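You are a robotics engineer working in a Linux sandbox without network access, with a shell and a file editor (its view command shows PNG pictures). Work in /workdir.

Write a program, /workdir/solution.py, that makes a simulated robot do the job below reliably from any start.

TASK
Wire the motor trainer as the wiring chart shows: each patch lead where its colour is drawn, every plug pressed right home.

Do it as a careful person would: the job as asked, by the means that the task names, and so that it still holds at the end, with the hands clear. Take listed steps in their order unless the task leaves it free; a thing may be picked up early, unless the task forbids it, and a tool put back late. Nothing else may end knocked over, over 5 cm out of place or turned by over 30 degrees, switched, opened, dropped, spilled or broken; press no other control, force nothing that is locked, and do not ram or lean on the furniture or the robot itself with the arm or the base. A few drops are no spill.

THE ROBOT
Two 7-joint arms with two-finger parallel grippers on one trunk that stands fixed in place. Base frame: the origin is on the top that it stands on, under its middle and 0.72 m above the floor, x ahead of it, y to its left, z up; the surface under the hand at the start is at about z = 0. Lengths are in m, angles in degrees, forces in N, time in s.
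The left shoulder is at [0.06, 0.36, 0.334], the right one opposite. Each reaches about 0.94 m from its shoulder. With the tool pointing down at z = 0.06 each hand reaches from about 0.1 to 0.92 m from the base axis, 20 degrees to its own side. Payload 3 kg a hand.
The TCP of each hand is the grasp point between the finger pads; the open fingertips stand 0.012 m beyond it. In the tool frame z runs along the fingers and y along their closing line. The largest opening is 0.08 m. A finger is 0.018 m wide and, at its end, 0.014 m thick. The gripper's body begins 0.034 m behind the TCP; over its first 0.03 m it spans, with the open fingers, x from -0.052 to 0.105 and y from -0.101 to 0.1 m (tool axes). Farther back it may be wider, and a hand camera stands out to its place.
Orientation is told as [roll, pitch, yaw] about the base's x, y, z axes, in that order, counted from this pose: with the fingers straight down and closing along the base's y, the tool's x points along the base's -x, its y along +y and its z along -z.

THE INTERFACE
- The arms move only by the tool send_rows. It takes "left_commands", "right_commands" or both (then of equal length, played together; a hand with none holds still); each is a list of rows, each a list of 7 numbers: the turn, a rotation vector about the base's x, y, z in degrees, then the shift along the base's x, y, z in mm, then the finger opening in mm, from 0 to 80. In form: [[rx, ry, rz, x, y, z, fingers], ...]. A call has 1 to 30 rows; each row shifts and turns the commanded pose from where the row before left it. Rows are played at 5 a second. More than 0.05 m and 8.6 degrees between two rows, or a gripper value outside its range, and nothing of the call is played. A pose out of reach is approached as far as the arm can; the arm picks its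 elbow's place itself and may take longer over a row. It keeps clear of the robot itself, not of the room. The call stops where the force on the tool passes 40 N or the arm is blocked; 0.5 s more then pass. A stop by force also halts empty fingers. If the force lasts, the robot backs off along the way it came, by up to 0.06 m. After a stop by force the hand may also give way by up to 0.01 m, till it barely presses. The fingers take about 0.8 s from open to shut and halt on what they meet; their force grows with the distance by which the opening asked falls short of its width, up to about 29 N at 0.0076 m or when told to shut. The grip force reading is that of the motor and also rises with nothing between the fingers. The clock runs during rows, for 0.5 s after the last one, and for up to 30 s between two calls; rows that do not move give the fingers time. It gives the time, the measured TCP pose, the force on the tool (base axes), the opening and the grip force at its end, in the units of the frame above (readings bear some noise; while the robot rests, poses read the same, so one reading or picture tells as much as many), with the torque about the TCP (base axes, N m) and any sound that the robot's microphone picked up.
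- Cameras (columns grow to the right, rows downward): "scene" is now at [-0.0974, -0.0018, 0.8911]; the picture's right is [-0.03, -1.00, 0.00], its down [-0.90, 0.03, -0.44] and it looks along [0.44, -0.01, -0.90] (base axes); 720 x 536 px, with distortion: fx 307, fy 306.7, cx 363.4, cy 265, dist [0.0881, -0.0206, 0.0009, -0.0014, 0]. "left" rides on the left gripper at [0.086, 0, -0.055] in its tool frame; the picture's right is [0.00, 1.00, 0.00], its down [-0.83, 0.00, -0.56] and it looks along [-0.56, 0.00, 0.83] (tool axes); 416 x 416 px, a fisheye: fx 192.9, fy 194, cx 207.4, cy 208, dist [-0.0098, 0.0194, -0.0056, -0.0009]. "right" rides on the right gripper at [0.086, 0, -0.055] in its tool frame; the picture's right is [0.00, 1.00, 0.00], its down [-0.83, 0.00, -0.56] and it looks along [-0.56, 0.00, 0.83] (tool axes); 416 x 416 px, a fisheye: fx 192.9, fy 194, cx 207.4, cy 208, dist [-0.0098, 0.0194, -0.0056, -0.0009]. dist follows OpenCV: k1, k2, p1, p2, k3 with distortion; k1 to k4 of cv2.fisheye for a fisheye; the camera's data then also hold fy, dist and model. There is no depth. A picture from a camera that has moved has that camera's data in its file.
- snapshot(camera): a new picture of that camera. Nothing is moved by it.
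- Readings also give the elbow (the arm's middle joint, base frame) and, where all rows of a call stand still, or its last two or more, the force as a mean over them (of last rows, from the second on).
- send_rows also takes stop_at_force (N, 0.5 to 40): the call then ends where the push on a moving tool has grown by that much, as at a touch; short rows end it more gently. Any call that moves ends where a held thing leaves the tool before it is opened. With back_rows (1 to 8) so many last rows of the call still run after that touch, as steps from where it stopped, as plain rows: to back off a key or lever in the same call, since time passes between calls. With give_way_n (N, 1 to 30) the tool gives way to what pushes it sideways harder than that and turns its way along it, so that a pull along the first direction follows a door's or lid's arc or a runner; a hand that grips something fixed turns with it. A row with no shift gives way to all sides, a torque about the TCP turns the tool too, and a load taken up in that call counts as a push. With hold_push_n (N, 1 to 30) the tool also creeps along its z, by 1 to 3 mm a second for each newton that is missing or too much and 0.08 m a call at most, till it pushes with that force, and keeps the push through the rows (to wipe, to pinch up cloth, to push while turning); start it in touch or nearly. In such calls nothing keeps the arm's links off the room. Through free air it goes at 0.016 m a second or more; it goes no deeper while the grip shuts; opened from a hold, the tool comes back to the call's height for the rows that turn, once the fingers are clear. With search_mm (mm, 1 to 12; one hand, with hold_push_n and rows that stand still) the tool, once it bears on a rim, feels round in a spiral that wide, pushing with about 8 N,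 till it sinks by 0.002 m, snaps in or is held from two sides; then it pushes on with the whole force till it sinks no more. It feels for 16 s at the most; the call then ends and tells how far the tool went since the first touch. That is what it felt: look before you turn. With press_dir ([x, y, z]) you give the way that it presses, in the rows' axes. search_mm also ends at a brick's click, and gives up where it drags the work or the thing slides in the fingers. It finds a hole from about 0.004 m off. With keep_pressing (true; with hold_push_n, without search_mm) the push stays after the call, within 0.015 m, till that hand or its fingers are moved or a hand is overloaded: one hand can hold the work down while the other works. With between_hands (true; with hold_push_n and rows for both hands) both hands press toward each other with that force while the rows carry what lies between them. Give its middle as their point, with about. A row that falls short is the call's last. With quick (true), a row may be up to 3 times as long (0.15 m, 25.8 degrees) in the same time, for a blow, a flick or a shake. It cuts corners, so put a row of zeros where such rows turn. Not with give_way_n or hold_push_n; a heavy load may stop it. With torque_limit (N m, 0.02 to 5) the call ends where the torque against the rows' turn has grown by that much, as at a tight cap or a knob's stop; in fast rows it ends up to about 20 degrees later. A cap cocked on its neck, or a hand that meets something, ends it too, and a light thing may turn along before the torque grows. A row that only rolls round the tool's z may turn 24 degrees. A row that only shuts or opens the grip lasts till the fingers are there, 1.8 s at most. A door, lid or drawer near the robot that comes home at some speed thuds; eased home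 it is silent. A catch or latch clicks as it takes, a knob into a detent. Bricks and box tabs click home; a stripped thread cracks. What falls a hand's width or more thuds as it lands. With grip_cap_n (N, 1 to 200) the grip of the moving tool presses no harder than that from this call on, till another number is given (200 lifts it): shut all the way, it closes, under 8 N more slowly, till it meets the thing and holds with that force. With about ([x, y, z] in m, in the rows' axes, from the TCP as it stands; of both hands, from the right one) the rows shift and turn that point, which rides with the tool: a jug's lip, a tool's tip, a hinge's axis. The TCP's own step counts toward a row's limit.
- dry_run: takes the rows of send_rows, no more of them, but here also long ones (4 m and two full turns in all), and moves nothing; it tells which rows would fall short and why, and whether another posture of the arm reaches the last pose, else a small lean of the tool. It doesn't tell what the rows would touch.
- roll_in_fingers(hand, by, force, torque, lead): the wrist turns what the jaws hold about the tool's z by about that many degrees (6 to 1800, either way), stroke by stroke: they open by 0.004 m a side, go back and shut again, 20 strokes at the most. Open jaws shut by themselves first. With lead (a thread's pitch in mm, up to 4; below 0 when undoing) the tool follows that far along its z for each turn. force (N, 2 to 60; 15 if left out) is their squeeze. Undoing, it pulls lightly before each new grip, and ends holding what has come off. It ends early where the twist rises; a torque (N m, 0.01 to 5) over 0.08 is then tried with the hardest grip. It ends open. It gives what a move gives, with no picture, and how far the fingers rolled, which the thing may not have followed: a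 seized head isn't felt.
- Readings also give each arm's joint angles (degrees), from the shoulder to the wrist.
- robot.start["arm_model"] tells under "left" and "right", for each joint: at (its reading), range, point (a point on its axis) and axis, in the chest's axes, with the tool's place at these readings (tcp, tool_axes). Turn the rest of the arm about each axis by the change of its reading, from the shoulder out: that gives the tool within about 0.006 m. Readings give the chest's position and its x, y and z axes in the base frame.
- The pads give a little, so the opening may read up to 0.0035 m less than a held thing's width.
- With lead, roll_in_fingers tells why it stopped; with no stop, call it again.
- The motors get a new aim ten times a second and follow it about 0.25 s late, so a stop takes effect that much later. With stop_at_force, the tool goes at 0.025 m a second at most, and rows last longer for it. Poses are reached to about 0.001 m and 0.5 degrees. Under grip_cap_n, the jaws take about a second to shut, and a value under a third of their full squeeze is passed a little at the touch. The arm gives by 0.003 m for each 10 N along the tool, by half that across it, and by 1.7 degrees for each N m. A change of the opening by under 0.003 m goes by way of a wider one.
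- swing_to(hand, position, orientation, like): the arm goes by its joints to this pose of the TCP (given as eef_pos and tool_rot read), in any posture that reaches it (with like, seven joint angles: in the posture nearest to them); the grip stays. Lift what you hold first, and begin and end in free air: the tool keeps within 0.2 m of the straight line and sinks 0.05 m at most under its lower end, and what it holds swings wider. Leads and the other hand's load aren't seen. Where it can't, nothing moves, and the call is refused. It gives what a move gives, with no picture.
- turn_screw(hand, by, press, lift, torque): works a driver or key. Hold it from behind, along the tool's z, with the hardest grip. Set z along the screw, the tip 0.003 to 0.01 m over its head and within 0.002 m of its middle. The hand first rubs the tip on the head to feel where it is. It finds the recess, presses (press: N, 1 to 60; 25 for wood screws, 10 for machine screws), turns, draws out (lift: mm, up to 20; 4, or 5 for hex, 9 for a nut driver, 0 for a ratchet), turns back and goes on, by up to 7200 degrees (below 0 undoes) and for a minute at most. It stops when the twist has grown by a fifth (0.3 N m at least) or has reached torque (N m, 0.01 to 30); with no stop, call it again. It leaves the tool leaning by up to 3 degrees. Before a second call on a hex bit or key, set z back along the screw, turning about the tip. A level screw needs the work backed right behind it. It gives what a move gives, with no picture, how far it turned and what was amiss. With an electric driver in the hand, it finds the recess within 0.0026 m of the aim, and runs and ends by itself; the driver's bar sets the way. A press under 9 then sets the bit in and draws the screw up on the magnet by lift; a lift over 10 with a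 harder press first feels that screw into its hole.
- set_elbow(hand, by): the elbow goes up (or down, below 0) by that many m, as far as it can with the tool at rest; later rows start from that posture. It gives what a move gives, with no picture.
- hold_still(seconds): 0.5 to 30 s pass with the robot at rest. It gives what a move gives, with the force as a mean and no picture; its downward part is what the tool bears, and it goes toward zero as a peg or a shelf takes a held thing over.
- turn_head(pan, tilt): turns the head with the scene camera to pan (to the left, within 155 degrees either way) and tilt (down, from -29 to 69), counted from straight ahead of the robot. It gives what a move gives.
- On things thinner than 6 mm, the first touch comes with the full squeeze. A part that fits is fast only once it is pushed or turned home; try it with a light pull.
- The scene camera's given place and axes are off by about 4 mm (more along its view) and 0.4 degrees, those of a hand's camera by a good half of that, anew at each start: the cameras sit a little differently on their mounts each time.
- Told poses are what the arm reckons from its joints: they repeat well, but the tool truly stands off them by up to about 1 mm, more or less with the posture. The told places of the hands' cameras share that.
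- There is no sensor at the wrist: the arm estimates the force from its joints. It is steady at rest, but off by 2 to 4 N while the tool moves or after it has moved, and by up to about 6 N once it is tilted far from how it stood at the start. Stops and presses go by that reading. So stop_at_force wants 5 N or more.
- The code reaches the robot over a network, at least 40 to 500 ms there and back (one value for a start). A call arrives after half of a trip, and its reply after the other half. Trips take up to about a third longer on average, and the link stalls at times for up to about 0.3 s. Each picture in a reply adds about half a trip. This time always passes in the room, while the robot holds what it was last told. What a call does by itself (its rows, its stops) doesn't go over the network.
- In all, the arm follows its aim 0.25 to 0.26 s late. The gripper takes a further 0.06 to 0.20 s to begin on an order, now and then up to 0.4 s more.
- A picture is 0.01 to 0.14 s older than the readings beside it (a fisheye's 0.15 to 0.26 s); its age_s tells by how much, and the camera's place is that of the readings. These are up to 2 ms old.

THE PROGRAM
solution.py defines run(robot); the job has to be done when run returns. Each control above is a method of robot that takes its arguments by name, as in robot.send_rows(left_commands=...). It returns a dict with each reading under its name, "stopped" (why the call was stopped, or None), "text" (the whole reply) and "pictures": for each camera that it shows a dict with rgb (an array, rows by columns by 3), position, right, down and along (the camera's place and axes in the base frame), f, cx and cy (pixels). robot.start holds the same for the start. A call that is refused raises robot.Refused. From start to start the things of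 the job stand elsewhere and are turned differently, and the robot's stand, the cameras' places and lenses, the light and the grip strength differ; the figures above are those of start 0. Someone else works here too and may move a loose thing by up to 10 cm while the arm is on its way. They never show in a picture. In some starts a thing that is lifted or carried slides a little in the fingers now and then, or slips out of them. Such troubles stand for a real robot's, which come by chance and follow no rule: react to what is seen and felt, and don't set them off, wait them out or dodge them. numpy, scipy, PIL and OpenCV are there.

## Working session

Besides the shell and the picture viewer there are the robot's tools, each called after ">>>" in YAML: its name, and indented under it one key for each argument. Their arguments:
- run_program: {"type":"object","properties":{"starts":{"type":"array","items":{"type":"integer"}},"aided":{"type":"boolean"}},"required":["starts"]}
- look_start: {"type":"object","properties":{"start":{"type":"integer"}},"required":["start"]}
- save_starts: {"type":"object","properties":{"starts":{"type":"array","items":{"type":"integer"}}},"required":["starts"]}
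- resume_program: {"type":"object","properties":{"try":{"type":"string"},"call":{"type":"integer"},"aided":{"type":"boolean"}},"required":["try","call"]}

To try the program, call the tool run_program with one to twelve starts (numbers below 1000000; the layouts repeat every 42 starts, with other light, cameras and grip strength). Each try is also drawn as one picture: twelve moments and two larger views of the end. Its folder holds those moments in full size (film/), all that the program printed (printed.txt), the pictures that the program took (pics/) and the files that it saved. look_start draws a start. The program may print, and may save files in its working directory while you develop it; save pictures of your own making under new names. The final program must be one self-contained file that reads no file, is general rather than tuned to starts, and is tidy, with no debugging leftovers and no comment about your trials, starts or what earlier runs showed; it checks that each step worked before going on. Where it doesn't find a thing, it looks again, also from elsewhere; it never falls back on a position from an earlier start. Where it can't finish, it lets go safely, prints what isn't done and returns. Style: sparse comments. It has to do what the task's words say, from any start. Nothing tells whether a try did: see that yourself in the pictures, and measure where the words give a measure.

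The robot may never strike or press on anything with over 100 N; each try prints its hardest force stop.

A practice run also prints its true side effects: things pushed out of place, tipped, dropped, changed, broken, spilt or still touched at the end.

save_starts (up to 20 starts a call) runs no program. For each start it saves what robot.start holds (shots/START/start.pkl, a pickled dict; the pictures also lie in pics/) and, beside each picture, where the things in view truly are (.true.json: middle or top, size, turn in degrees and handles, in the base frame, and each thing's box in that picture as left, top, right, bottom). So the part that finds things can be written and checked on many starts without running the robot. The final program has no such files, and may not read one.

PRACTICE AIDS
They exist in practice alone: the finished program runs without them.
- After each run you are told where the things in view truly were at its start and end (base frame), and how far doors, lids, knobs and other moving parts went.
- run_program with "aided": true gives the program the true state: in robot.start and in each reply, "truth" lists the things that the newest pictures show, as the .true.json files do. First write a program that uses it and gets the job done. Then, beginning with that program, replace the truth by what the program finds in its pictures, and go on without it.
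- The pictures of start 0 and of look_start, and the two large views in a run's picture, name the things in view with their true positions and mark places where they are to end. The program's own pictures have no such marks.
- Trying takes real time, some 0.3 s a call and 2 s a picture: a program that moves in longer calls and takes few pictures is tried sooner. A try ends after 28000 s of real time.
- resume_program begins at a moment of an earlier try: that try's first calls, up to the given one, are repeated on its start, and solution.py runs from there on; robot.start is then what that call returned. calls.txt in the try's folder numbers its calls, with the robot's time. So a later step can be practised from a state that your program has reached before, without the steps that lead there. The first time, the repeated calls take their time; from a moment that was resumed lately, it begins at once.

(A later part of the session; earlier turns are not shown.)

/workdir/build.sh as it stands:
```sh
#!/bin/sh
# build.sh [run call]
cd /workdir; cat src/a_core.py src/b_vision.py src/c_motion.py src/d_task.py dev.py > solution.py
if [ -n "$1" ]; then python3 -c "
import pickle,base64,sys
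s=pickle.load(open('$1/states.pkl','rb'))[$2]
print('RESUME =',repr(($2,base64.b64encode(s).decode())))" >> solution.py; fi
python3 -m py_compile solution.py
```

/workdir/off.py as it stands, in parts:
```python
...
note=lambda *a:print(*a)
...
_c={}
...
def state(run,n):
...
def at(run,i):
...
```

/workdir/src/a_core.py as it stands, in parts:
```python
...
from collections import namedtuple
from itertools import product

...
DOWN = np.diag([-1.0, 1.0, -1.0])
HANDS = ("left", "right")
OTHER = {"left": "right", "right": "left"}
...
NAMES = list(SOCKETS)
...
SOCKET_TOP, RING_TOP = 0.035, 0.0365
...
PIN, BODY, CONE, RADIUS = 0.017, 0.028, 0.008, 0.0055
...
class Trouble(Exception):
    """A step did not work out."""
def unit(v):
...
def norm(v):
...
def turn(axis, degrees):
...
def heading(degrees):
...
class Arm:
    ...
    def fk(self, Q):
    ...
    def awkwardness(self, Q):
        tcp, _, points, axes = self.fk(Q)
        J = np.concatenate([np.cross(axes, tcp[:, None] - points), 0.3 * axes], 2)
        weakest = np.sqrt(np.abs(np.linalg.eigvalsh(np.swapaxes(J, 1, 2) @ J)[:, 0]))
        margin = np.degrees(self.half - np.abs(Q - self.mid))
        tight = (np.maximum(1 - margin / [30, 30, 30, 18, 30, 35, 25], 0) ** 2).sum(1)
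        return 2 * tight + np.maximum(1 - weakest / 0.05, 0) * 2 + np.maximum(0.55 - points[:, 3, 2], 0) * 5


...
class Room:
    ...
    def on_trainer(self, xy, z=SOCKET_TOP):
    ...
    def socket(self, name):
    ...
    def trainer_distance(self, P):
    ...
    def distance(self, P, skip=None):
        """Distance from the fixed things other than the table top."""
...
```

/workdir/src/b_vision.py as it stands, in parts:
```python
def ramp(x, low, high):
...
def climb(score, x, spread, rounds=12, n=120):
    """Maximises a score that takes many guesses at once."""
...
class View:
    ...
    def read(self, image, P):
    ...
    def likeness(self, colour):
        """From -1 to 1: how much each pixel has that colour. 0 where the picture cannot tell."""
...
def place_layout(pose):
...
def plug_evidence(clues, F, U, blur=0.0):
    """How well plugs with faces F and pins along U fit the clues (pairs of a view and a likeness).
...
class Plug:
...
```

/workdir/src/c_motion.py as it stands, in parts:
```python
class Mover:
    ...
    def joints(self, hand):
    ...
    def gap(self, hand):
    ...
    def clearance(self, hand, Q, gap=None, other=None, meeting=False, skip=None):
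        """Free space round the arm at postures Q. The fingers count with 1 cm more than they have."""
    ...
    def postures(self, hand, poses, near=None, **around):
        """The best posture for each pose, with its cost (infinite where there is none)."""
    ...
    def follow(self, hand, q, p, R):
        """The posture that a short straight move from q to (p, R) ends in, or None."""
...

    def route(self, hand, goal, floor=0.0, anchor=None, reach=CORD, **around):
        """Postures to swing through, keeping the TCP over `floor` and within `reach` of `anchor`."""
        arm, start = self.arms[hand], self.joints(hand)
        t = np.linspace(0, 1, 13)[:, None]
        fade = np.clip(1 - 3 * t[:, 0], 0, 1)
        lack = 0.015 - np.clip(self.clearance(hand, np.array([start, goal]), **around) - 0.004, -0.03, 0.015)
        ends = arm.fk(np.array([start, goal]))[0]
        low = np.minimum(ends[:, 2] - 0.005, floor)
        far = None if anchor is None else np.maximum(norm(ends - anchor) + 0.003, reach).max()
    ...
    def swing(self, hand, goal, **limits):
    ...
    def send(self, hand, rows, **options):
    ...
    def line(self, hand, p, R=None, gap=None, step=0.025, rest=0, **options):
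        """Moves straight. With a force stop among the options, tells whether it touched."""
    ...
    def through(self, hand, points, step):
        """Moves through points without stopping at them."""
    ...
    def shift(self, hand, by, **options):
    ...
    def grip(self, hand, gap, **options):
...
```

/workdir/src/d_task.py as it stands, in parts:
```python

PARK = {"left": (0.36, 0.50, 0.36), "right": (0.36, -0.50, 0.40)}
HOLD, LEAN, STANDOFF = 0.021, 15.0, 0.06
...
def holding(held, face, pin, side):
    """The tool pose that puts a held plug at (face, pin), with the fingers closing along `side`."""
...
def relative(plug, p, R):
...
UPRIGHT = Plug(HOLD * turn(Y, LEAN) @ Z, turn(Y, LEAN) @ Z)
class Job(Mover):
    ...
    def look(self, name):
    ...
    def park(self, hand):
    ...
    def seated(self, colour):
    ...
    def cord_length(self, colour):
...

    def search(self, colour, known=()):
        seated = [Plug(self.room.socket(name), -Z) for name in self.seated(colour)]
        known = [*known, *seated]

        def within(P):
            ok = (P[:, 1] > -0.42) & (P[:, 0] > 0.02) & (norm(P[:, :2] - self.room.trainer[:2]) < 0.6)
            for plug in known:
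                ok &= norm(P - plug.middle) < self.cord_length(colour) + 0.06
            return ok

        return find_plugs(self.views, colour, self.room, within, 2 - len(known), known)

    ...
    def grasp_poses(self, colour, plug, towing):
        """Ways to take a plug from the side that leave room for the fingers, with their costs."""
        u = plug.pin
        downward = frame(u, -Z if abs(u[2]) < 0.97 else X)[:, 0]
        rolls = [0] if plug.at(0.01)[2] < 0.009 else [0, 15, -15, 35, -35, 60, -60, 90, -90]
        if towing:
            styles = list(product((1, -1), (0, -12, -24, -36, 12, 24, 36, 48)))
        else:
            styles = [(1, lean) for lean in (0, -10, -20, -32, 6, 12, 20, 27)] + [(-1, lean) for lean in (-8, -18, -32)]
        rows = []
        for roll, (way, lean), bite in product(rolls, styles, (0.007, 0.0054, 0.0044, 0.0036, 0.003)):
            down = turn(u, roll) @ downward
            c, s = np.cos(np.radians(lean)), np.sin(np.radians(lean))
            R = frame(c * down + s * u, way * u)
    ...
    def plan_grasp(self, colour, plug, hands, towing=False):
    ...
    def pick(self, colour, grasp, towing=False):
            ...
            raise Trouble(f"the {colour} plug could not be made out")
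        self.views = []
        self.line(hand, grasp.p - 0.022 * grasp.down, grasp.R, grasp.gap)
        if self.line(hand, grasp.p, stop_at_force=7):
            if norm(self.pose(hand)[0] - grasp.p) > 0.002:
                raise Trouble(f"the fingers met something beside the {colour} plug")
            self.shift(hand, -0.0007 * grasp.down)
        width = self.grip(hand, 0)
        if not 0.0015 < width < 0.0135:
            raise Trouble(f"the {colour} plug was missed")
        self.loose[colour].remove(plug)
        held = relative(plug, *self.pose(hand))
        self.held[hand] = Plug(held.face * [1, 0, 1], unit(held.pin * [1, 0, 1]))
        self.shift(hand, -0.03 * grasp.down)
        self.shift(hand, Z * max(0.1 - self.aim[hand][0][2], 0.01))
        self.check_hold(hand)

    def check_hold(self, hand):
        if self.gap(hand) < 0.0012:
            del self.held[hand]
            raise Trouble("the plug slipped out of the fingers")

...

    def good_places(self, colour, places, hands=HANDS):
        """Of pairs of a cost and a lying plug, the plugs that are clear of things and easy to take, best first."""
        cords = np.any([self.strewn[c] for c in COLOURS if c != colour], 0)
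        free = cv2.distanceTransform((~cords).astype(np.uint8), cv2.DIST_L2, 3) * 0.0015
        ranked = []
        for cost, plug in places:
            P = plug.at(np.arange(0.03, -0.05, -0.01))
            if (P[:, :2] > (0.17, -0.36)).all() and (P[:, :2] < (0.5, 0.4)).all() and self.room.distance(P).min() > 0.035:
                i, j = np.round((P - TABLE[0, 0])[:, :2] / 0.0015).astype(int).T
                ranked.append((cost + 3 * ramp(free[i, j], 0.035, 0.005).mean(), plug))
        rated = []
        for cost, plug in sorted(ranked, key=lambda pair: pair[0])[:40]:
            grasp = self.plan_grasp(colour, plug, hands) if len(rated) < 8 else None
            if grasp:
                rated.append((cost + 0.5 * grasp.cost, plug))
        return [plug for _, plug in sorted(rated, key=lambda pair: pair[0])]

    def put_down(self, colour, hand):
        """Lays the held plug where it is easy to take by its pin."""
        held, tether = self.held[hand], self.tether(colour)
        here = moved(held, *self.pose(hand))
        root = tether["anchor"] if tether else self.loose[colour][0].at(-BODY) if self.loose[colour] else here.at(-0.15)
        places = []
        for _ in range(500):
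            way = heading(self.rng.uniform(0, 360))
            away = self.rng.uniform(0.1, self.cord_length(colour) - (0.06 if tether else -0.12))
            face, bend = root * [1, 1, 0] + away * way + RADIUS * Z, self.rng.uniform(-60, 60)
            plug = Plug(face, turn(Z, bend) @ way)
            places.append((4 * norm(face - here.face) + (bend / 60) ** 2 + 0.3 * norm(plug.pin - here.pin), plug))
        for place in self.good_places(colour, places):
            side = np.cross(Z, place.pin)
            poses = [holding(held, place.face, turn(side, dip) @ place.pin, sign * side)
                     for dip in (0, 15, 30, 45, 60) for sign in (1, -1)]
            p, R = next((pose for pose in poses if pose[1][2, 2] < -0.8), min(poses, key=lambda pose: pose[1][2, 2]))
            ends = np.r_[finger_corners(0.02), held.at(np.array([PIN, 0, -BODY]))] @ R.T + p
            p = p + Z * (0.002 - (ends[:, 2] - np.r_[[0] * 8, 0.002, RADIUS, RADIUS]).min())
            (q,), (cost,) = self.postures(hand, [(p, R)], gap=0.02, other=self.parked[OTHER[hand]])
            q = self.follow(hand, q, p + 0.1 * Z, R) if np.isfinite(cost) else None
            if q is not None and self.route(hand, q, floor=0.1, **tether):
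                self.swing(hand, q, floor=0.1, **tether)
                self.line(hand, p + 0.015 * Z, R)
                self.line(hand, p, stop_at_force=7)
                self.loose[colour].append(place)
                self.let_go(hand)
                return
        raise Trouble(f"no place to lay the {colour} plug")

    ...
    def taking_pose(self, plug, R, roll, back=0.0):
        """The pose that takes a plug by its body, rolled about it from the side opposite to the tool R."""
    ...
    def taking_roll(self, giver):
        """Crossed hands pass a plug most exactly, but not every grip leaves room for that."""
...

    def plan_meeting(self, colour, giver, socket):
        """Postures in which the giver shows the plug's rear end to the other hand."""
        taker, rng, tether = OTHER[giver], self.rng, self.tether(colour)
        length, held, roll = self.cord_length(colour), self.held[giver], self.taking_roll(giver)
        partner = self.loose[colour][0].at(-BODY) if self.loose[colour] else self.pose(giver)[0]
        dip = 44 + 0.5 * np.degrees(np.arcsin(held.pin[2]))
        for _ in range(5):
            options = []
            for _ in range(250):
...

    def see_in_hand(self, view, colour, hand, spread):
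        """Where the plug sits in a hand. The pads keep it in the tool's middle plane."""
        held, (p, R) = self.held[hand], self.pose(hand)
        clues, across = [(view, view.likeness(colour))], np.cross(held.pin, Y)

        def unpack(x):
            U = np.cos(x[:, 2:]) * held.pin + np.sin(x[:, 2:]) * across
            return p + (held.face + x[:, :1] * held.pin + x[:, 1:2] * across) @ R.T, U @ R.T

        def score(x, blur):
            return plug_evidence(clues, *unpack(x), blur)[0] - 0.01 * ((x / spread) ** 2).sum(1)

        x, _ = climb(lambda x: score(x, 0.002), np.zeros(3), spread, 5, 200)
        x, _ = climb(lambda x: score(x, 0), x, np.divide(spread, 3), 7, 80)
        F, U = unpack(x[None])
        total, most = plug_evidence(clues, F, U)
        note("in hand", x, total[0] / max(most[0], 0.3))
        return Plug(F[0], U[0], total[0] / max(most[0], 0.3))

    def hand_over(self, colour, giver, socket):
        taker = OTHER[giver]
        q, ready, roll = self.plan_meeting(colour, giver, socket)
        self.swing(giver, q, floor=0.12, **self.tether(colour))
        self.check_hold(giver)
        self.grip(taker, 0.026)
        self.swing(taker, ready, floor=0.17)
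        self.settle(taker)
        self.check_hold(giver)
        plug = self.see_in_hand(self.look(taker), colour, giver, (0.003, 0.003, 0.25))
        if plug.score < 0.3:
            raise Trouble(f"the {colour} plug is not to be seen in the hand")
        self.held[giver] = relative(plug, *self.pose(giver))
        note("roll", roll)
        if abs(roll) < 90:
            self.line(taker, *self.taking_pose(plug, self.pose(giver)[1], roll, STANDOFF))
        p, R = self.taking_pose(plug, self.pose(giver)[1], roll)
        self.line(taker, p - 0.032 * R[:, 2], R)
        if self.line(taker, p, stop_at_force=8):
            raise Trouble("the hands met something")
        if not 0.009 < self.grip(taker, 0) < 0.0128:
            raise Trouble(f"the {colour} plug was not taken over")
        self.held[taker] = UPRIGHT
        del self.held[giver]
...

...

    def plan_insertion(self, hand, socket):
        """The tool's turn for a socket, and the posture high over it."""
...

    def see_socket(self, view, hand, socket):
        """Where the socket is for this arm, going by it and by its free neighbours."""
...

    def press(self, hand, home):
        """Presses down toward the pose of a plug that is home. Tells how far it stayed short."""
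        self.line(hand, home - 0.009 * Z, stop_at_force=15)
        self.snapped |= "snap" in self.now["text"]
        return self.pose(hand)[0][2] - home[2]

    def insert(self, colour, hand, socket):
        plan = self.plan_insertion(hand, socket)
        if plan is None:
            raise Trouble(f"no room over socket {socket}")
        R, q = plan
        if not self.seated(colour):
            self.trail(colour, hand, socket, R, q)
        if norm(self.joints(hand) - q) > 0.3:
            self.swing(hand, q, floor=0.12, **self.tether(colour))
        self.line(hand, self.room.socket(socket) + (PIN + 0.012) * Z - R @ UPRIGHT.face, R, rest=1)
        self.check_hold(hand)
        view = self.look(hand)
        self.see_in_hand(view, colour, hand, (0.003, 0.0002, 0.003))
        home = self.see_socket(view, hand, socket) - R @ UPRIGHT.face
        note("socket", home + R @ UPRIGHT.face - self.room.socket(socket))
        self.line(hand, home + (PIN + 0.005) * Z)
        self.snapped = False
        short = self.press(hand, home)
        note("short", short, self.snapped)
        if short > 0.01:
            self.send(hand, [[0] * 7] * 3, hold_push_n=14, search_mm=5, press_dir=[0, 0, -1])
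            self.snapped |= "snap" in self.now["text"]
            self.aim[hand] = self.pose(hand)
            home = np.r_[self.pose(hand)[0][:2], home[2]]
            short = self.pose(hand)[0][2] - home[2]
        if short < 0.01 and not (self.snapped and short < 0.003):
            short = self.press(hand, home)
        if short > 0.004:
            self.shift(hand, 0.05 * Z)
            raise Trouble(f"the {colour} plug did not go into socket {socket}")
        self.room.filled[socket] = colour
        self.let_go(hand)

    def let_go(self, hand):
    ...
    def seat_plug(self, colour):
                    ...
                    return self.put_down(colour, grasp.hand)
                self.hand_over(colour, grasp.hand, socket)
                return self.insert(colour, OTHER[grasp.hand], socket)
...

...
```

View /workdir/v/a.png

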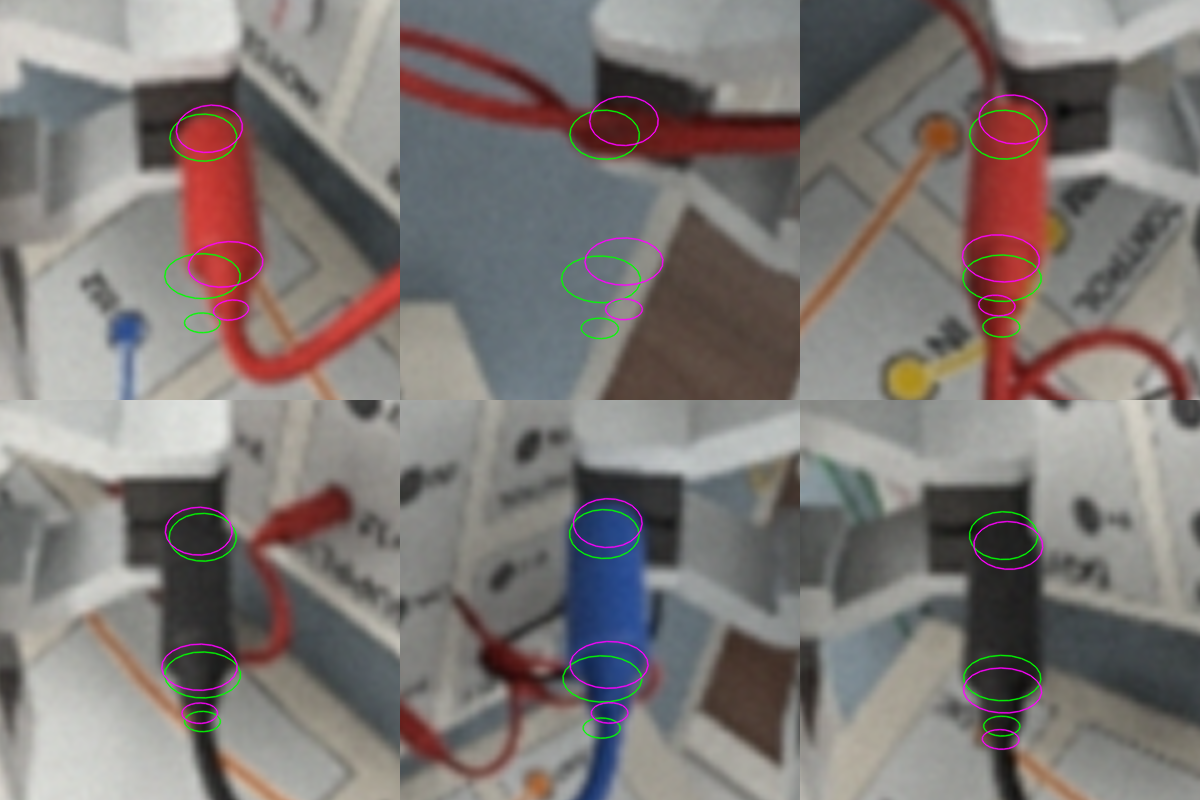

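```bash
cd /workdir && cat > ed.py <<'EOF'
# helper: replace a whole method / text in src files
import re
def rep(f,old,new):
    s=open('src/'+f).read(); assert s.count(old)==1,(s.count(old),old); open('src/'+f,'w').write(s.replace(old,new))
def method(f,name,new):
    s=open('src/'+f).read(); m=re.search(r'^( *)def %s\('%name,s,re.M); ind=m.group(1)
    e=re.compile(r'\n\n+(?= {0,%d}\S)'%len(ind)).search(s,m.end()); end=e.start()+1 if e else len(s)
    new=new.strip('\n')+'\n' if new.strip() else ''
    if not new: end=e.end()
    open('src/'+f,'w').write(s[:m.start()]+new+s[end:])
EOF
python3 - <<'EOF'
from ed import *
D='d_task.py'
rep(D,'PARK = {"left": (0.36, 0.50, 0.36), "right": (0.36, -0.50, 0.40)}','PARK = {"left": (0.5, 0.44, 0.42), "right": (0.5, -0.44, 0.42)}')
rep('a_core.py','''        return 2 * tight + np.maximum(1 - weakest / 0.05, 0) * 2 + np.maximum(0.55 - points[:, 3, 2], 0) * 5''',
'''        twisted = np.maximum(np.abs(Q[:, 2]) - 0.5, 0)
        return 2 * tight + np.maximum(1 - weakest / 0.05, 0) * 2 + np.maximum(0.55 - points[:, 3, 2], 0) * 5 + twisted''')
rep('c_motion.py','''    def route(self''','''    def trace(self, hand, q, poses):
        """The postures that straight moves from q lead to, pose after pose, or None."""
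        path = [q]
        for pose in poses:
            path.append(self.follow(hand, path[-1], *pose))
            if path[-1] is None:
                return None
        return np.array(path)

    def rise(self, hand, height):
        """Goes straight up to a height, or as near to it as the arm can."""
        p, R = self.aim[hand]
        for z in np.arange(height, p[2] + 0.005, -0.04):
            path = self.trace(hand, self.joints(hand), [(p + (z - p[2]) * t * Z, R) for t in (0.3, 0.6, 1)])
            if path is not None:
                free = self.clearance(hand, path)
                if free.min() > min(free[0] - 0.002, 0.008):
                    self.shift(hand, (z - p[2]) * Z, step=0.03)
                    return

    def route(self''')
rep(D,'''        if not 0.0015 < width < 0.0135:
            raise Trouble(f"the {colour} plug was missed")
        self.loose[colour].remove(plug)
        held = relative(plug, *self.pose(hand))
        self.held[hand] = Plug(held.face * [1, 0, 1], unit(held.pin * [1, 0, 1]))
        self.shift(hand, -0.03 * grasp.down)
        self.shift(hand, Z * max(0.1 - self.aim[hand][0][2], 0.01))
        self.check_hold(hand)
''','''        held = relative(plug, *self.pose(hand))
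        by_pin = held.face @ held.pin < -0.005
        if not (0.0019 < width < 0.0052 if by_pin else 0.008 < width < 0.0135):
            raise Trouble(f"the {colour} plug was missed")
        self.loose[colour].remove(plug)
        self.held[hand] = Plug(held.face * [1, 0, 1], unit(held.pin * [1, 0, 1]))
        self.shift(hand, -0.04 * grasp.down)
        self.rise(hand, 0.11 if towing or self.seated(colour) else self.hanging(colour))
        self.check_hold(hand)
''')
rep(D,'''        u = plug.pin
        downward''','''        u = plug.pin
        if not towing and u[2] < -0.4 and min(plug.at(PIN)[2], self.room.trainer_distance(plug.at(PIN))) < 0.012:
            return []
        downward''')
rep(D,'''    def search(self''','''    def hanging(self, colour):
        """The height at which a lead is carried with its other plug hanging clear of everything."""
        return self.cord_length(colour) + 0.17

    def search(self''')
method(D,'trail','''
    def trail(self, colour, hand, socket):
        """Lets the hanging plug down beside the trainer and draws it straight on the way to the socket."""
        target, length = self.room.socket(socket) * [1, 1, 0], self.cord_length(colour)
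        places = []
        for yaw, away in product(range(0, 360, 10), (0.19, 0.21, 0.23)):
            plug = Plug(target + away * heading(yaw) + RADIUS * Z, heading(yaw))
            way = target + SOCKET_TOP * Z + np.arange(0.01, 0.15, 0.02)[:, None] * plug.pin
            crowded = sum(ramp(norm(self.room.socket(name) - way).min(), 0.04, 0.015)
                          for name in NAMES if name != socket)
            near = ramp(self.room.trainer_distance(plug.at(-BODY - CONE)), 0.1, 0.04)
            if self.room.distance(plug.at(0.09)) > 0.03 and -0.4 < plug.at(0.07)[1] < 0.45:
                places.append((10 * (away - 0.19) + 1.5 * near + crowded, plug))
        for place in self.good_places(colour, places, ahead=0.07):
            away = norm((place.face - target)[:2])
            low = np.sqrt(max((length - 0.04) ** 2 - away ** 2, 0.125 ** 2))
            steps = ((0, 0.136), (0, low), (away - 0.08, low), (away + 0.04, length - 0.06),
                     (away + 0.065, length + 0.05), (away + 0.065, self.hanging(colour)))
            for R, q in self.plan_insertion(hand, socket, place.pin):
                points = [target + d * place.pin + z * Z for d, z in steps]
                path = self.trace(hand, q, [(p, R) for p in points])
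                if path is not None and self.clearance(hand, path).min() > 0.01 and self.route(hand, path[-1], 0.38):
                    self.swing(hand, path[-1], floor=self.hanging(colour) - 0.06)
                    self.check_hold(hand)
                    self.through(hand, points[-2::-1], step=0.018)
                    self.loose[colour] = [place]
                    return R
        raise Trouble(f"no room to let the {colour} lead down")
''')
rep(D,"def good_places(self, colour, places, hands=HANDS):","def good_places(self, colour, places, ahead=0.03):")
rep(D,'''            P = plug.at(np.arange(0.03, -0.05, -0.01))
            if (P[:, :2] > (0.17, -0.36)).all() and (P[:, :2] < (0.5, 0.4)).all() and self.room.distance(P).min() > 0.035:
''','''            P = plug.at(np.arange(ahead, -0.05, -0.01))
            if (P[:, :2] > (0.12, -0.41)).all() and (P[:, :2] < (0.55, 0.45)).all() and self.room.distance(P).min() > 0.03:
''')
rep(D,"self.plan_grasp(colour, plug, hands) if len(rated)","self.plan_grasp(colour, plug, HANDS) if len(rated)")
rep(D,'''            q = self.follow(hand, q, p + 0.1 * Z, R) if np.isfinite(cost) else None
            if q is not None and self.route(hand, q, floor=0.1, **tether):
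                self.swing(hand, q, floor=0.1, **tether)
''','''            height = max(self.pose(hand)[0][2] * (not tether), 0.12)
            over = [(p + t * (height - p[2]) * Z, R) for t in (0.3, 0.6, 1)]
            path = self.trace(hand, q, over) if np.isfinite(cost) else None
            if path is not None and self.route(hand, path[-1], floor=height - 0.05, **tether):
                self.swing(hand, path[-1], floor=height - 0.05, **tether)
''')
method(D,'plan_meeting','''
    def plan_meeting(self, colour, giver):
        """Postures in which the giver shows the plug's rear end to the other hand."""
        taker, rng, tether = OTHER[giver], self.rng, self.tether(colour)
        length, held, roll = self.cord_length(colour), self.held[giver], self.taking_roll(giver)
        dip = 44 + 0.5 * np.degrees(np.arcsin(held.pin[2]))
        floor = 0.12 if tether else self.hanging(colour) - 0.08
        for _ in range(6):
            options = []
            while len(options) < 200:
                if tether:
                    face = tether["anchor"] + rng.uniform((-0.08, -0.14, 0.06), (0.16, 0.14, 0.15))
                else:
                    face = self.room.on_trainer((0, 0), floor + 0.06) + rng.uniform((0, -0.08, 0), (0.09, 0.08, 0.04))
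                way = turn(Z, (90 if giver == "left" else -90) + rng.uniform(-45, 45))
                way = way @ turn(Y, dip + rng.uniform(-13, 13)) @ turn(X, rng.uniform(-30, 30))
                plug = Plug(face, way[:, 0])
                if tether and norm(plug.at(-0.07) - tether["anchor"]) > length - 0.09:
                    continue
                give = min((holding(held, face, plug.pin, s * way[:, 1]) for s in (1, -1)), key=lambda pose: pose[1][2, 2])
                sign = rng.choice((1, -1))
                takes = [self.taking_pose(plug, give[1], sign * angle, back)
                         for angle, back in ((roll, 0), (roll, STANDOFF), (90, STANDOFF))]
                cost = 0.3 * takes[2][1][0, 0]
                for hand, (p, R) in ((giver, give), (taker, takes[0])):
                    wrist = p - 0.3 * R[:, 2]
                    cost += 15 * max(0.38 - norm(wrist - self.arms[hand].points[1]), 0) + 1 + R[2, 2]
                    cost += 20 * max(0.12 - self.room.distance(np.array([wrist, p - 0.07 * R[:, 2]])).min(), 0)
                options.append((cost, give, takes, sign))
            options = sorted(options, key=lambda option: option[0])[:45]
            Q, cost = self.postures(giver, [o[1] for o in options], other=self.parked[taker])
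            Q2, cost2 = self.postures(taker, [o[2][0] for o in options], gap=0.026, other=False)
            cost += cost2 + [0.5 * o[0] for o in options]
            for i in np.argsort(cost)[:np.isfinite(cost).sum()]:
                _, (p, R), takes, sign = options[i]
                path, back = self.trace(taker, Q2[i], takes[1:]), self.follow(giver, Q[i], p - 0.06 * R[:, 2], R)
                if path is not None and back is not None and self.clearance(taker, path, 0.026, Q[i], True).min() > 0.008:
                    if self.route(giver, Q[i], floor, **tether):
                        return Q[i], floor, path[-1], sign * roll
        raise Trouble("no place for the hands to meet")
''')
method(D,'see_in_hand','''
    def see_in_hand(self, view, colour, hand):
        """Where the plug sits in a hand that holds its pin. The pads keep it in the tool's middle plane."""
        held, (p, R) = self.held[hand], self.pose(hand)
        view.dark[:] = 0
        clues, across = [(view, view.likeness(colour))], np.cross(held.pin, Y)

        def unpack(x):
            U = np.cos(x[:, 2:]) * held.pin + np.sin(x[:, 2:]) * across
            return p + (held.at(0.01) + (x[:, :1] - 0.01) * U + x[:, 1:2] * np.cross(U, Y)) @ R.T, U @ R.T

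        for spread in np.array([(0.003, 0.003, 0.25), (0.004, 0.005, 1.2)]):
            def score(x, blur):
                return plug_evidence(clues, *unpack(x), blur)[0] - 0.01 * ((x / spread) ** 2).sum(1)

            x, _ = climb(lambda x: score(x, 0.002), np.zeros(3), spread, 6, 300)
            x, _ = climb(lambda x: score(x, 0), x, (0.001, 0.001, 0.08), 7, 80)
            F, U = unpack(x[None])
            total, most = plug_evidence(clues, F, U)
            note("in hand", x, total[0] / max(most[0], 0.3))
            if total[0] > 0.35 * max(most[0], 0.3):
                self.held[hand] = relative(Plug(F[0], U[0]), p, R)
                if abs(x[2]) > 0.45:
                    raise Trouble(f"the {colour} plug has turned in the fingers")
                return Plug(F[0], U[0])
        raise Trouble(f"the {colour} plug is not to be seen in the hand")
''')
rep(D,'''    def hand_over(self, colour, giver, socket):
        taker = OTHER[giver]
        q, ready, roll = self.plan_meeting(colour, giver, socket)
        self.swing(giver, q, floor=0.12, **self.tether(colour))
''','''    def hand_over(self, colour, giver):
        taker = OTHER[giver]
        q, floor, ready, roll = self.plan_meeting(colour, giver)
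        self.swing(giver, q, floor=floor, **self.tether(colour))
''')
rep(D,'''        plug = self.see_in_hand(self.look(taker), colour, giver, (0.003, 0.003, 0.25))
        if plug.score < 0.3:
            raise Trouble(f"the {colour} plug is not to be seen in the hand")
        self.held[giver] = relative(plug, *self.pose(giver))
''','''        plug = self.see_in_hand(self.look(taker), colour, giver)
''')
method(D,'plan_insertion','''
    def plan_insertion(self, hand, socket, cord=np.zeros(3)):
        """Turns of the tool that suit a socket, best first, each with the posture high over it."""
        poses = [holding(UPRIGHT, self.room.socket(socket), -Z, heading(yaw)) for yaw in range(0, 360, 15)]
        Q, cost = self.postures(hand, poses, gap=0.02, other=self.parked[OTHER[hand]], skip=socket)
        cost += [0.3 * R[:, 0] @ cord for _, R in poses]
        plans = [(poses[i][1], self.follow(hand, Q[i], poses[i][0] + 0.08 * Z, poses[i][1]))
                 for i in np.argsort(cost)[:min(np.isfinite(cost).sum(), 6)]]
        return [plan for plan in plans if plan[1] is not None]
''')
method(D,'see_socket','')
method(D,'press','''
    def press(self, hand, home):
        """Presses down until the plug bears. Tells how far it stayed short of home."""
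        self.line(hand, home - 0.011 * Z, stop_at_force=15)
        self.snapped |= "snap" in self.now["text"]
        note("short", self.pose(hand)[0] - home, self.snapped)
        return self.pose(hand)[0][2] - home[2]
''')
method(D,'insert','''
    def insert(self, colour, hand, socket):
        if self.seated(colour):
            plans = self.plan_insertion(hand, socket)
            if not plans:
                raise Trouble(f"no room over socket {socket}")
            R, q = plans[0]
            self.swing(hand, q, floor=0.12, **self.tether(colour))
        else:
            R = self.trail(colour, hand, socket)
        face = place_layout(self.trainer_for[hand])[NAMES.index(socket)]
        home = np.r_[face[:2], SOCKET_TOP] - R @ UPRIGHT.face
        self.line(hand, home + (PIN + 0.012) * Z, R, rest=1)
        self.check_hold(hand)
        self.look(hand)
        self.snapped = False
        short = self.press(hand, home)
        if short > 0.01:
            self.send(hand, [[0] * 7] * 3, hold_push_n=14, search_mm=5, press_dir=[0, 0, -1])
            self.snapped |= "snap" in self.now["text"]
            self.aim[hand] = self.pose(hand)
            home = np.r_[self.pose(hand)[0][:2], home[2]]
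            short = self.pose(hand)[0][2] - home[2]
        if short < 0.01 and not (self.snapped and short < 0.001):
            short = self.press(hand, home)
        if not self.snapped:
            self.shift(hand, 0.07 * Z)
            raise Trouble(f"the {colour} plug did not go into socket {socket}")
        self.room.filled[socket] = colour
        self.let_go(hand)
''')
rep(D,"self.hand_over(colour, grasp.hand, socket)","self.hand_over(colour, grasp.hand)")
method(D,'recover','''
    def withdraw(self, hand):
        """Opens a hand, backs it away and parks it, as far as that can be done."""
        self.held.pop(hand, None)
        if norm(self.pose(hand)[0] - PARK[hand]) < 0.01:
            return
        self.aim[hand] = p, R = self.pose(hand)
        if self.opening[hand] == 0:
            self.grip(hand, self.gap(hand) + 0.008)
        for way in (-R[:, 2], Z - R[:, 2], Z):
            q = self.follow(hand, self.joints(hand), p + 0.05 * unit(way), R)
            if q is not None and np.diff(self.clearance(hand, np.array([self.joints(hand), q])))[0] > -0.002:
                with suppress(Trouble):
                    self.shift(hand, 0.05 * unit(way))
                break
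        for height in (0.2, 0.3, 0.4):
            with suppress(Trouble):
                self.rise(hand, height)
                return self.park(hand)

    def recover(self, colour):
        """Frees the hands after a step has failed."""
        for hand in sorted(HANDS, key=lambda h: h in self.held):
            if hand in self.held and self.gap(hand) > 0.0012:
                self.aim[hand] = self.pose(hand)
                with suppress(Trouble):
                    self.put_down(colour, hand)
            self.withdraw(hand)
        self.views = []
''')
rep('a_core.py','from itertools import product','from contextlib import suppress\nfrom itertools import product')
EOF
./build.sh; cat > t5.py <<'EOF'
from off import *
import time
j=state('runs/015_start10',56)
j.parked={}
for h in HANDS: j.parked[h]=j.postures(h,[(np.array(PARK[h]),DOWN)],other=False,near=np.radians([0,0,0,130,0,50,0]))[0][0]; print(np.degrees(j.parked[h]).round())
for g in HANDS:
  for filled in ({},{'+12':'red'}):
    j.room.filled=filled; j.held={g:j.held.get('right') or j.held['left']}
    for h in HANDS: j.now[h+'_joint angles']=np.degrees(j.parked[h])
    t=time.time(); q,f,q2,roll=j.plan_meeting('red',g); print(g,filled,np.degrees(q).round(),np.degrees(q2).round(),roll,j.arms[g].fk(q[None])[0],round(time.time()-t,1))
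    j.now[g+'_joint angles']=np.degrees(q); print(len(j.route(OTHER[g],q2,0.17)))
EOF
python3 t5.py;  (python3 t4.py 0 20 > /tmp/a.txt & python3 t4.py 20 40 > /tmp/b.txt; wait); cat /tmp/a.txt /tmp/b.txt | grep -o -e '^[0-9]*' -e '\[[^]]*\]' | tr '\n' ' '
```

```text
[ -5. -20.  -5. 127.  -2.  73.  -9.]
[ -5. -20.  -5. 127.  -2.  73.  -9.]
left {} [ 29. -30.  -1. 140.  42.  52. -54.] [ 16. -10.  14. 111.  47.  74.   5.] 50 [[0.4323 0.0827 0.4532]] 0.3
1
left {'+12': 'red'} [  10.    1.   11.  147.   76.   47. -117.] [ 19.   5.  25. 133.  57.  30.  -2.] 50 [[0.4438 0.1123 0.1783]] 0.3
1
right {} [ 34. -23.  -1. 137.  56.  50. -67.] [ 23. -19.   4. 117.  36.  74.  15.] -50 [[ 0.4264 -0.0135  0.4507]] 0.2
1
right {'+12': 'red'} [ 18.   8.  21. 140.  60.  31. -89.] [ 13.  -1.  15. 145.  82.  47. -35.] -50 [[ 0.4331 -0.0145  0.1656]] 0.3
1
0 [towr 0.19,0.27] 1 2 [NONE 0.34,-0.13] 3 4 5 6 7 [towr 0.15,0.24] 8 [towr 0.21,0.33] [towl 0.19,0.31] [towl 0.14,-0.03] 9 [towr 0.14,0.26] [towr 0.13,0.24] 10 11 [NONE 0.38,0.18] 12 13 14 15 [towr 0.21,0.33] 16 [NONE 0.28,0.22] [towl 0.21,0.36] [towr 0.21,0.33] [towr 0.14,0.26] 17 18 19 20 21 22 23 24 25 26 27 [NONE 0.12,0.24] [towr 0.13,0.21] [NONE 0.08,-0.10] [towr 0.09,-0.13] [towl 0.11,0.04] [NONE 0.11,0.01] 28 29 30 [towr 0.13,0.07] [towl 0.13,-0.06] [towl 0.11,-0.09] [towr 0.11,0.22] 31 32 [NONE 0.30,-0.13] 33 34 35 36 37 38 [towl 0.27,0.42] [towr 0.14,0.01] [towl 0.13,-0.02] 39 [towr 0.14,0.27] 
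```

>>> run_program:
  starts: [10,23]

```text
start 10: the program ran to its end; ended at 650 s after 422 calls; force stops 0; side effects: none; picture: runs/016_start10/film.png
truly, at the start (base frame, m): red patch lead middle [0.274, 0.161, 0.003]; red banana plug middle [0.213, 0.14, 0.006], turned -107.0 degrees; red banana plug middle [0.204, 0.112, 0.006], turned -107.0 degrees; black patch lead middle [0.322, 0.242, 0.003]; black banana plug middle [0.229, 0.248, 0.006], turned -85.0 degrees; black banana plug middle [0.232, 0.218, 0.006], turned -85.0 degrees; yellow patch lead middle [0.385, 0.367, 0.003]; yellow banana plug middle [0.293, 0.353, 0.006], turned -73.0 degrees; yellow banana plug middle [0.302, 0.325, 0.006], turned -73.0 degrees; blue patch lead middle [0.267, -0.122, 0.003]; blue banana plug middle [0.184, -0.078, 0.006], turned -100.0 degrees; blue banana plug middle [0.179, -0.108, 0.006], turned -100.0 degrees; green patch lead middle [0.485, -0.186, 0.003]; green banana plug middle [0.392, -0.204, 0.006], turned -65.0 degrees; green banana plug middle [0.405, -0.231, 0.006], turned -65.0 degrees; orange patch lead middle [0.321, -0.319, 0.002]
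truly, at the end (base frame, m): red patch lead middle [0.399, 0.031, 0.062]; red banana plug middle [0.425, 0.042, 0.045], turned 57.0 degrees; red banana plug middle [0.425, 0.098, 0.045], turned 73.0 degrees; black patch lead middle [0.427, 0.062, 0.075]; black banana plug middle [0.381, 0.042, 0.045], turned -156.0 degrees; black banana plug middle [0.387, 0.098, 0.045], turned 27.0 degrees; yellow patch lead middle [0.519, 0.059, 0.01]; yellow banana plug middle [0.485, 0.161, 0.006], turned 120.0 degrees; yellow banana plug middle [0.483, -0.03, 0.006], turned 50.0 degrees; blue patch lead middle [0.423, -0.082, 0.055]; blue banana plug middle [0.482, 0.019, 0.009], turned 87.0 degrees; blue banana plug middle [0.337, -0.064, 0.046], turned -171.0 degrees; green patch lead middle [0.366, -0.022, 0.062]; green banana plug middle [0.355, -0.002, 0.045], turned 156.0 degrees; green banana plug middle [0.381, -0.064, 0.045], turned -14.0 degrees; orange patch lead middle [0.321, -0.319, 0.002]
the right arm did not get where it was sent
the left arm did not get where it was sent
the right arm did not get where it was sent
the left arm did not get where it was sent
the right arm did not get where it was sent
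the left arm did not get where it was sent

start 23: the program ran to its end; ended at 1157 s after 588 calls; force stops 1, the hardest at 40 N; side effects: none; picture: runs/016_start23/film.png
truly, at the start (base frame, m): red patch lead middle [0.288, 0.196, 0.003]; red banana plug middle [0.194, 0.195, 0.006], turned -80.0 degrees; red banana plug middle [0.199, 0.166, 0.006], turned -80.0 degrees; black patch lead middle [0.468, 0.242, 0.003]; black banana plug middle [0.393, 0.277, 0.006], turned -116.0 degrees; black banana plug middle [0.38, 0.25, 0.006], turned -116.0 degrees; yellow patch lead middle [0.464, 0.416, 0.002]; yellow banana plug middle [0.382, 0.371, 0.006], turned -53.0 degrees; yellow banana plug middle [0.4, 0.348, 0.006], turned -53.0 degrees; blue patch lead middle [0.29, -0.118, 0.003]; blue banana plug middle [0.198, -0.104, 0.006], turned -69.0 degrees; blue banana plug middle [0.209, -0.132, 0.006], turned -69.0 degrees; green patch lead middle [0.455, -0.197, 0.003]; green banana plug middle [0.363, -0.209, 0.006], turned -74.0 degrees; green banana plug middle [0.371, -0.238, 0.006], turned -74.0 degrees; orange patch lead middle [0.329, -0.257, 0.002]
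truly, at the end (base frame, m): red patch lead middle [0.408, 0.032, 0.055]; red banana plug middle [0.425, 0.098, 0.045], turned 166.0 degrees; red banana plug middle [0.425, 0.042, 0.045], turned -138.0 degrees; black patch lead middle [0.327, 0.285, 0.024]; black banana plug middle [0.361, 0.3, 0.006], turned 44.0 degrees; black banana plug middle [0.311, 0.333, 0.006], turned 59.0 degrees; yellow patch lead middle [0.377, 0.157, 0.033]; yellow banana plug middle [0.397, 0.003, 0.044], turned 11.0 degrees; yellow banana plug middle [0.422, 0.236, 0.006], turned -154.0 degrees; blue patch lead middle [0.38, -0.135, 0.031]; blue banana plug middle [0.337, -0.064, 0.045], turned 120.0 degrees; blue banana plug middle [0.433, -0.174, 0.008], turned -119.0 degrees; green patch lead middle [0.432, -0.144, 0.048]; green banana plug middle [0.381, -0.064, 0.045], turned 162.0 degrees; green banana plug middle [0.436, -0.199, 0.006], turned -26.0 degrees; orange patch lead middle [0.329, -0.018, 0.067]
the blue plug did not go into socket M2
the right arm did not get where it was sent
the fingers met something beside the green plug
the right arm did not get where it was sent
the left arm did not get where it was sent
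the right arm did not get where it was sent
the right arm did not get where it was sent
no room to let the green lead down
the blue plug did not go into socket A
the fingers met something beside the green plug
no room to let the yellow lead down
the fingers met something beside the black plug
the fingers met something beside the yellow plug
the fingers met something beside the yellow plug
```

```bash
cd /workdir; for r in runs/016*; do tail -1 $r/trace.txt; grep -e TROUBLE -e ===== -e short -e REFUSED $r/trace.txt | sed -e 's/ [0-9]*s [0-9]*r\]/]/' | tr '\n' ' '; echo; done
```

```text
[415 650s 745r] snap 67 scene 
[36] ===== blue [68] short [ 0.0005 -0.0007 -0.0003] True [71] ===== blue [101] short [0.0002 0.0002 0.0134] False [105] ===== red [138] short [-0.0004  0.0009 -0.0004] True [141] ===== red [170] short [ 0.0004 -0.0001 -0.0002] True [173] ===== black [202] short [-0.0007  0.0007  0.003 ] True [203] short [-0.0007  0.0006  0.003 ] True [206] ===== black [234] short [ 0.0007  0.0008 -0.0006] True [237] ===== green [267] short [ 0.0007 -0.0013  0.0006] True [270] ===== green [298] short [-0.0008  0.0007  0.0003] True [301] ===== yellow [315] TROUBLE the right arm did not get where it was sent [315] REFUSED swing_to recover>put_down>swing it found no way there; nothing moved [316] TROUBLE the right arm did not get where it was sent [319] ===== orange [324] REFUSED swing_to pick>swing it found no way there; nothing moved [325] TROUBLE the left arm did not get where it was sent [329] ===== yellow [355] REFUSED swing_to insert>trail>swing it found no way there; nothing moved [356] TROUBLE the right arm did not get where it was sent [356] REFUSED swing_to recover>put_down>swing it found no way there; nothing moved [357] TROUBLE the right arm did not get where it was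 sent [360] ===== orange [365] REFUSED swing_to pick>swing it found no way there; nothing moved [366] TROUBLE the left arm did not get where it was sent [370] ===== yellow [395] REFUSED swing_to insert>trail>swing it found no way there; nothing moved [396] TROUBLE the right arm did not get where it was sent [396] TROUBLE no place to lay the yellow plug [398] TROUBLE the right arm did not get where it was sent [399] ===== orange [402] REFUSED swing_to pick>swing it found no way there; nothing moved [403] TROUBLE the left arm did not get where it was sent 
[576 1156s 1135r] snap 87 scene 
[36] ===== blue [60] REFUSED swing_to insert>trail>swing it found no way there; nothing moved [61] REFUSED swing_to insert>trail>swing it found no way there; nothing moved [67] short [0.0033 0.0022 0.0345] False [69] TROUBLE the blue plug did not go into socket M2 [78] ===== red [107] short [-0.0002 -0.0008  0.0004] True [110] ===== red [127] REFUSED swing_to hand_over>swing it found no way there; nothing moved [128] TROUBLE the right arm did not get where it was sent [129] TROUBLE the right arm did not get where it was sent [140] ===== red [167] short [0.0004 0.0002 0.0143] False [171] ===== green [180] TROUBLE the fingers met something beside the green plug [183] ===== blue [195] REFUSED swing_to hand_over>swing it found no way there; nothing moved [196] TROUBLE the right arm did not get where it was sent [196] REFUSED swing_to recover>put_down>swing it found no way there; nothing moved [205] ===== orange [208] REFUSED swing_to pick>swing it found no way there; nothing moved [212] TROUBLE the left arm did not get where it was sent [215] ===== black [238] REFUSED swing_to insert>trail>swing it found no way there; nothing moved [239] TROUBLE the right arm did not get where it was sent [239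] REFUSED swing_to recover>put_down>swing it found no way there; nothing moved [240] TROUBLE the right arm did not get where it was sent [242] TROUBLE the right arm did not get where it was sent [243] ===== black [266] REFUSED swing_to insert>trail>swing it found no way there; nothing moved [267] TROUBLE the right arm did not get where it was sent [267] REFUSED swing_to recover>put_down>swing it found no way there; nothing moved [268] TROUBLE the right arm did not get where it was sent [270] TROUBLE the right arm did not get where it was sent [271] ===== green [295] TROUBLE no room to let the green lead down [304] ===== blue [328] REFUSED swing_to insert>trail>swing it found no way there; nothing moved [329] REFUSED swing_to insert>trail>swing it found no way there; nothing moved [335] short [-0.0003  0.0007  0.0157] False [339] ===== blue [366] short [ 0.0007 -0.0016  0.0061] False [367] short [ 0.0006 -0.0017  0.0056] False [368] TROUBLE the blue plug did not go into socket A [377] ===== green [412] short [-0.0001 -0.     -0.0001] True [415] ===== green [428] TROUBLE the fingers met something beside the green plug [431] ===== yellow [454] TROUBLE no room to let the yellow lead down [463] ===== black [474] TROUBLE the fingers met something beside the black plug [477] ===== orange [505] short [ 0.0004 -0.0002 -0.001 ] True [508] ===== orange [539] short [-0.     -0.0003  0.0144] False [543] ===== yellow [552] TROUBLE the fingers met something beside the yellow plug [555] ===== yellow [555] TROUBLE no place to look from [555] TROUBLE no place to look from [564] TROUBLE the fingers met something beside the yellow plug 
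```

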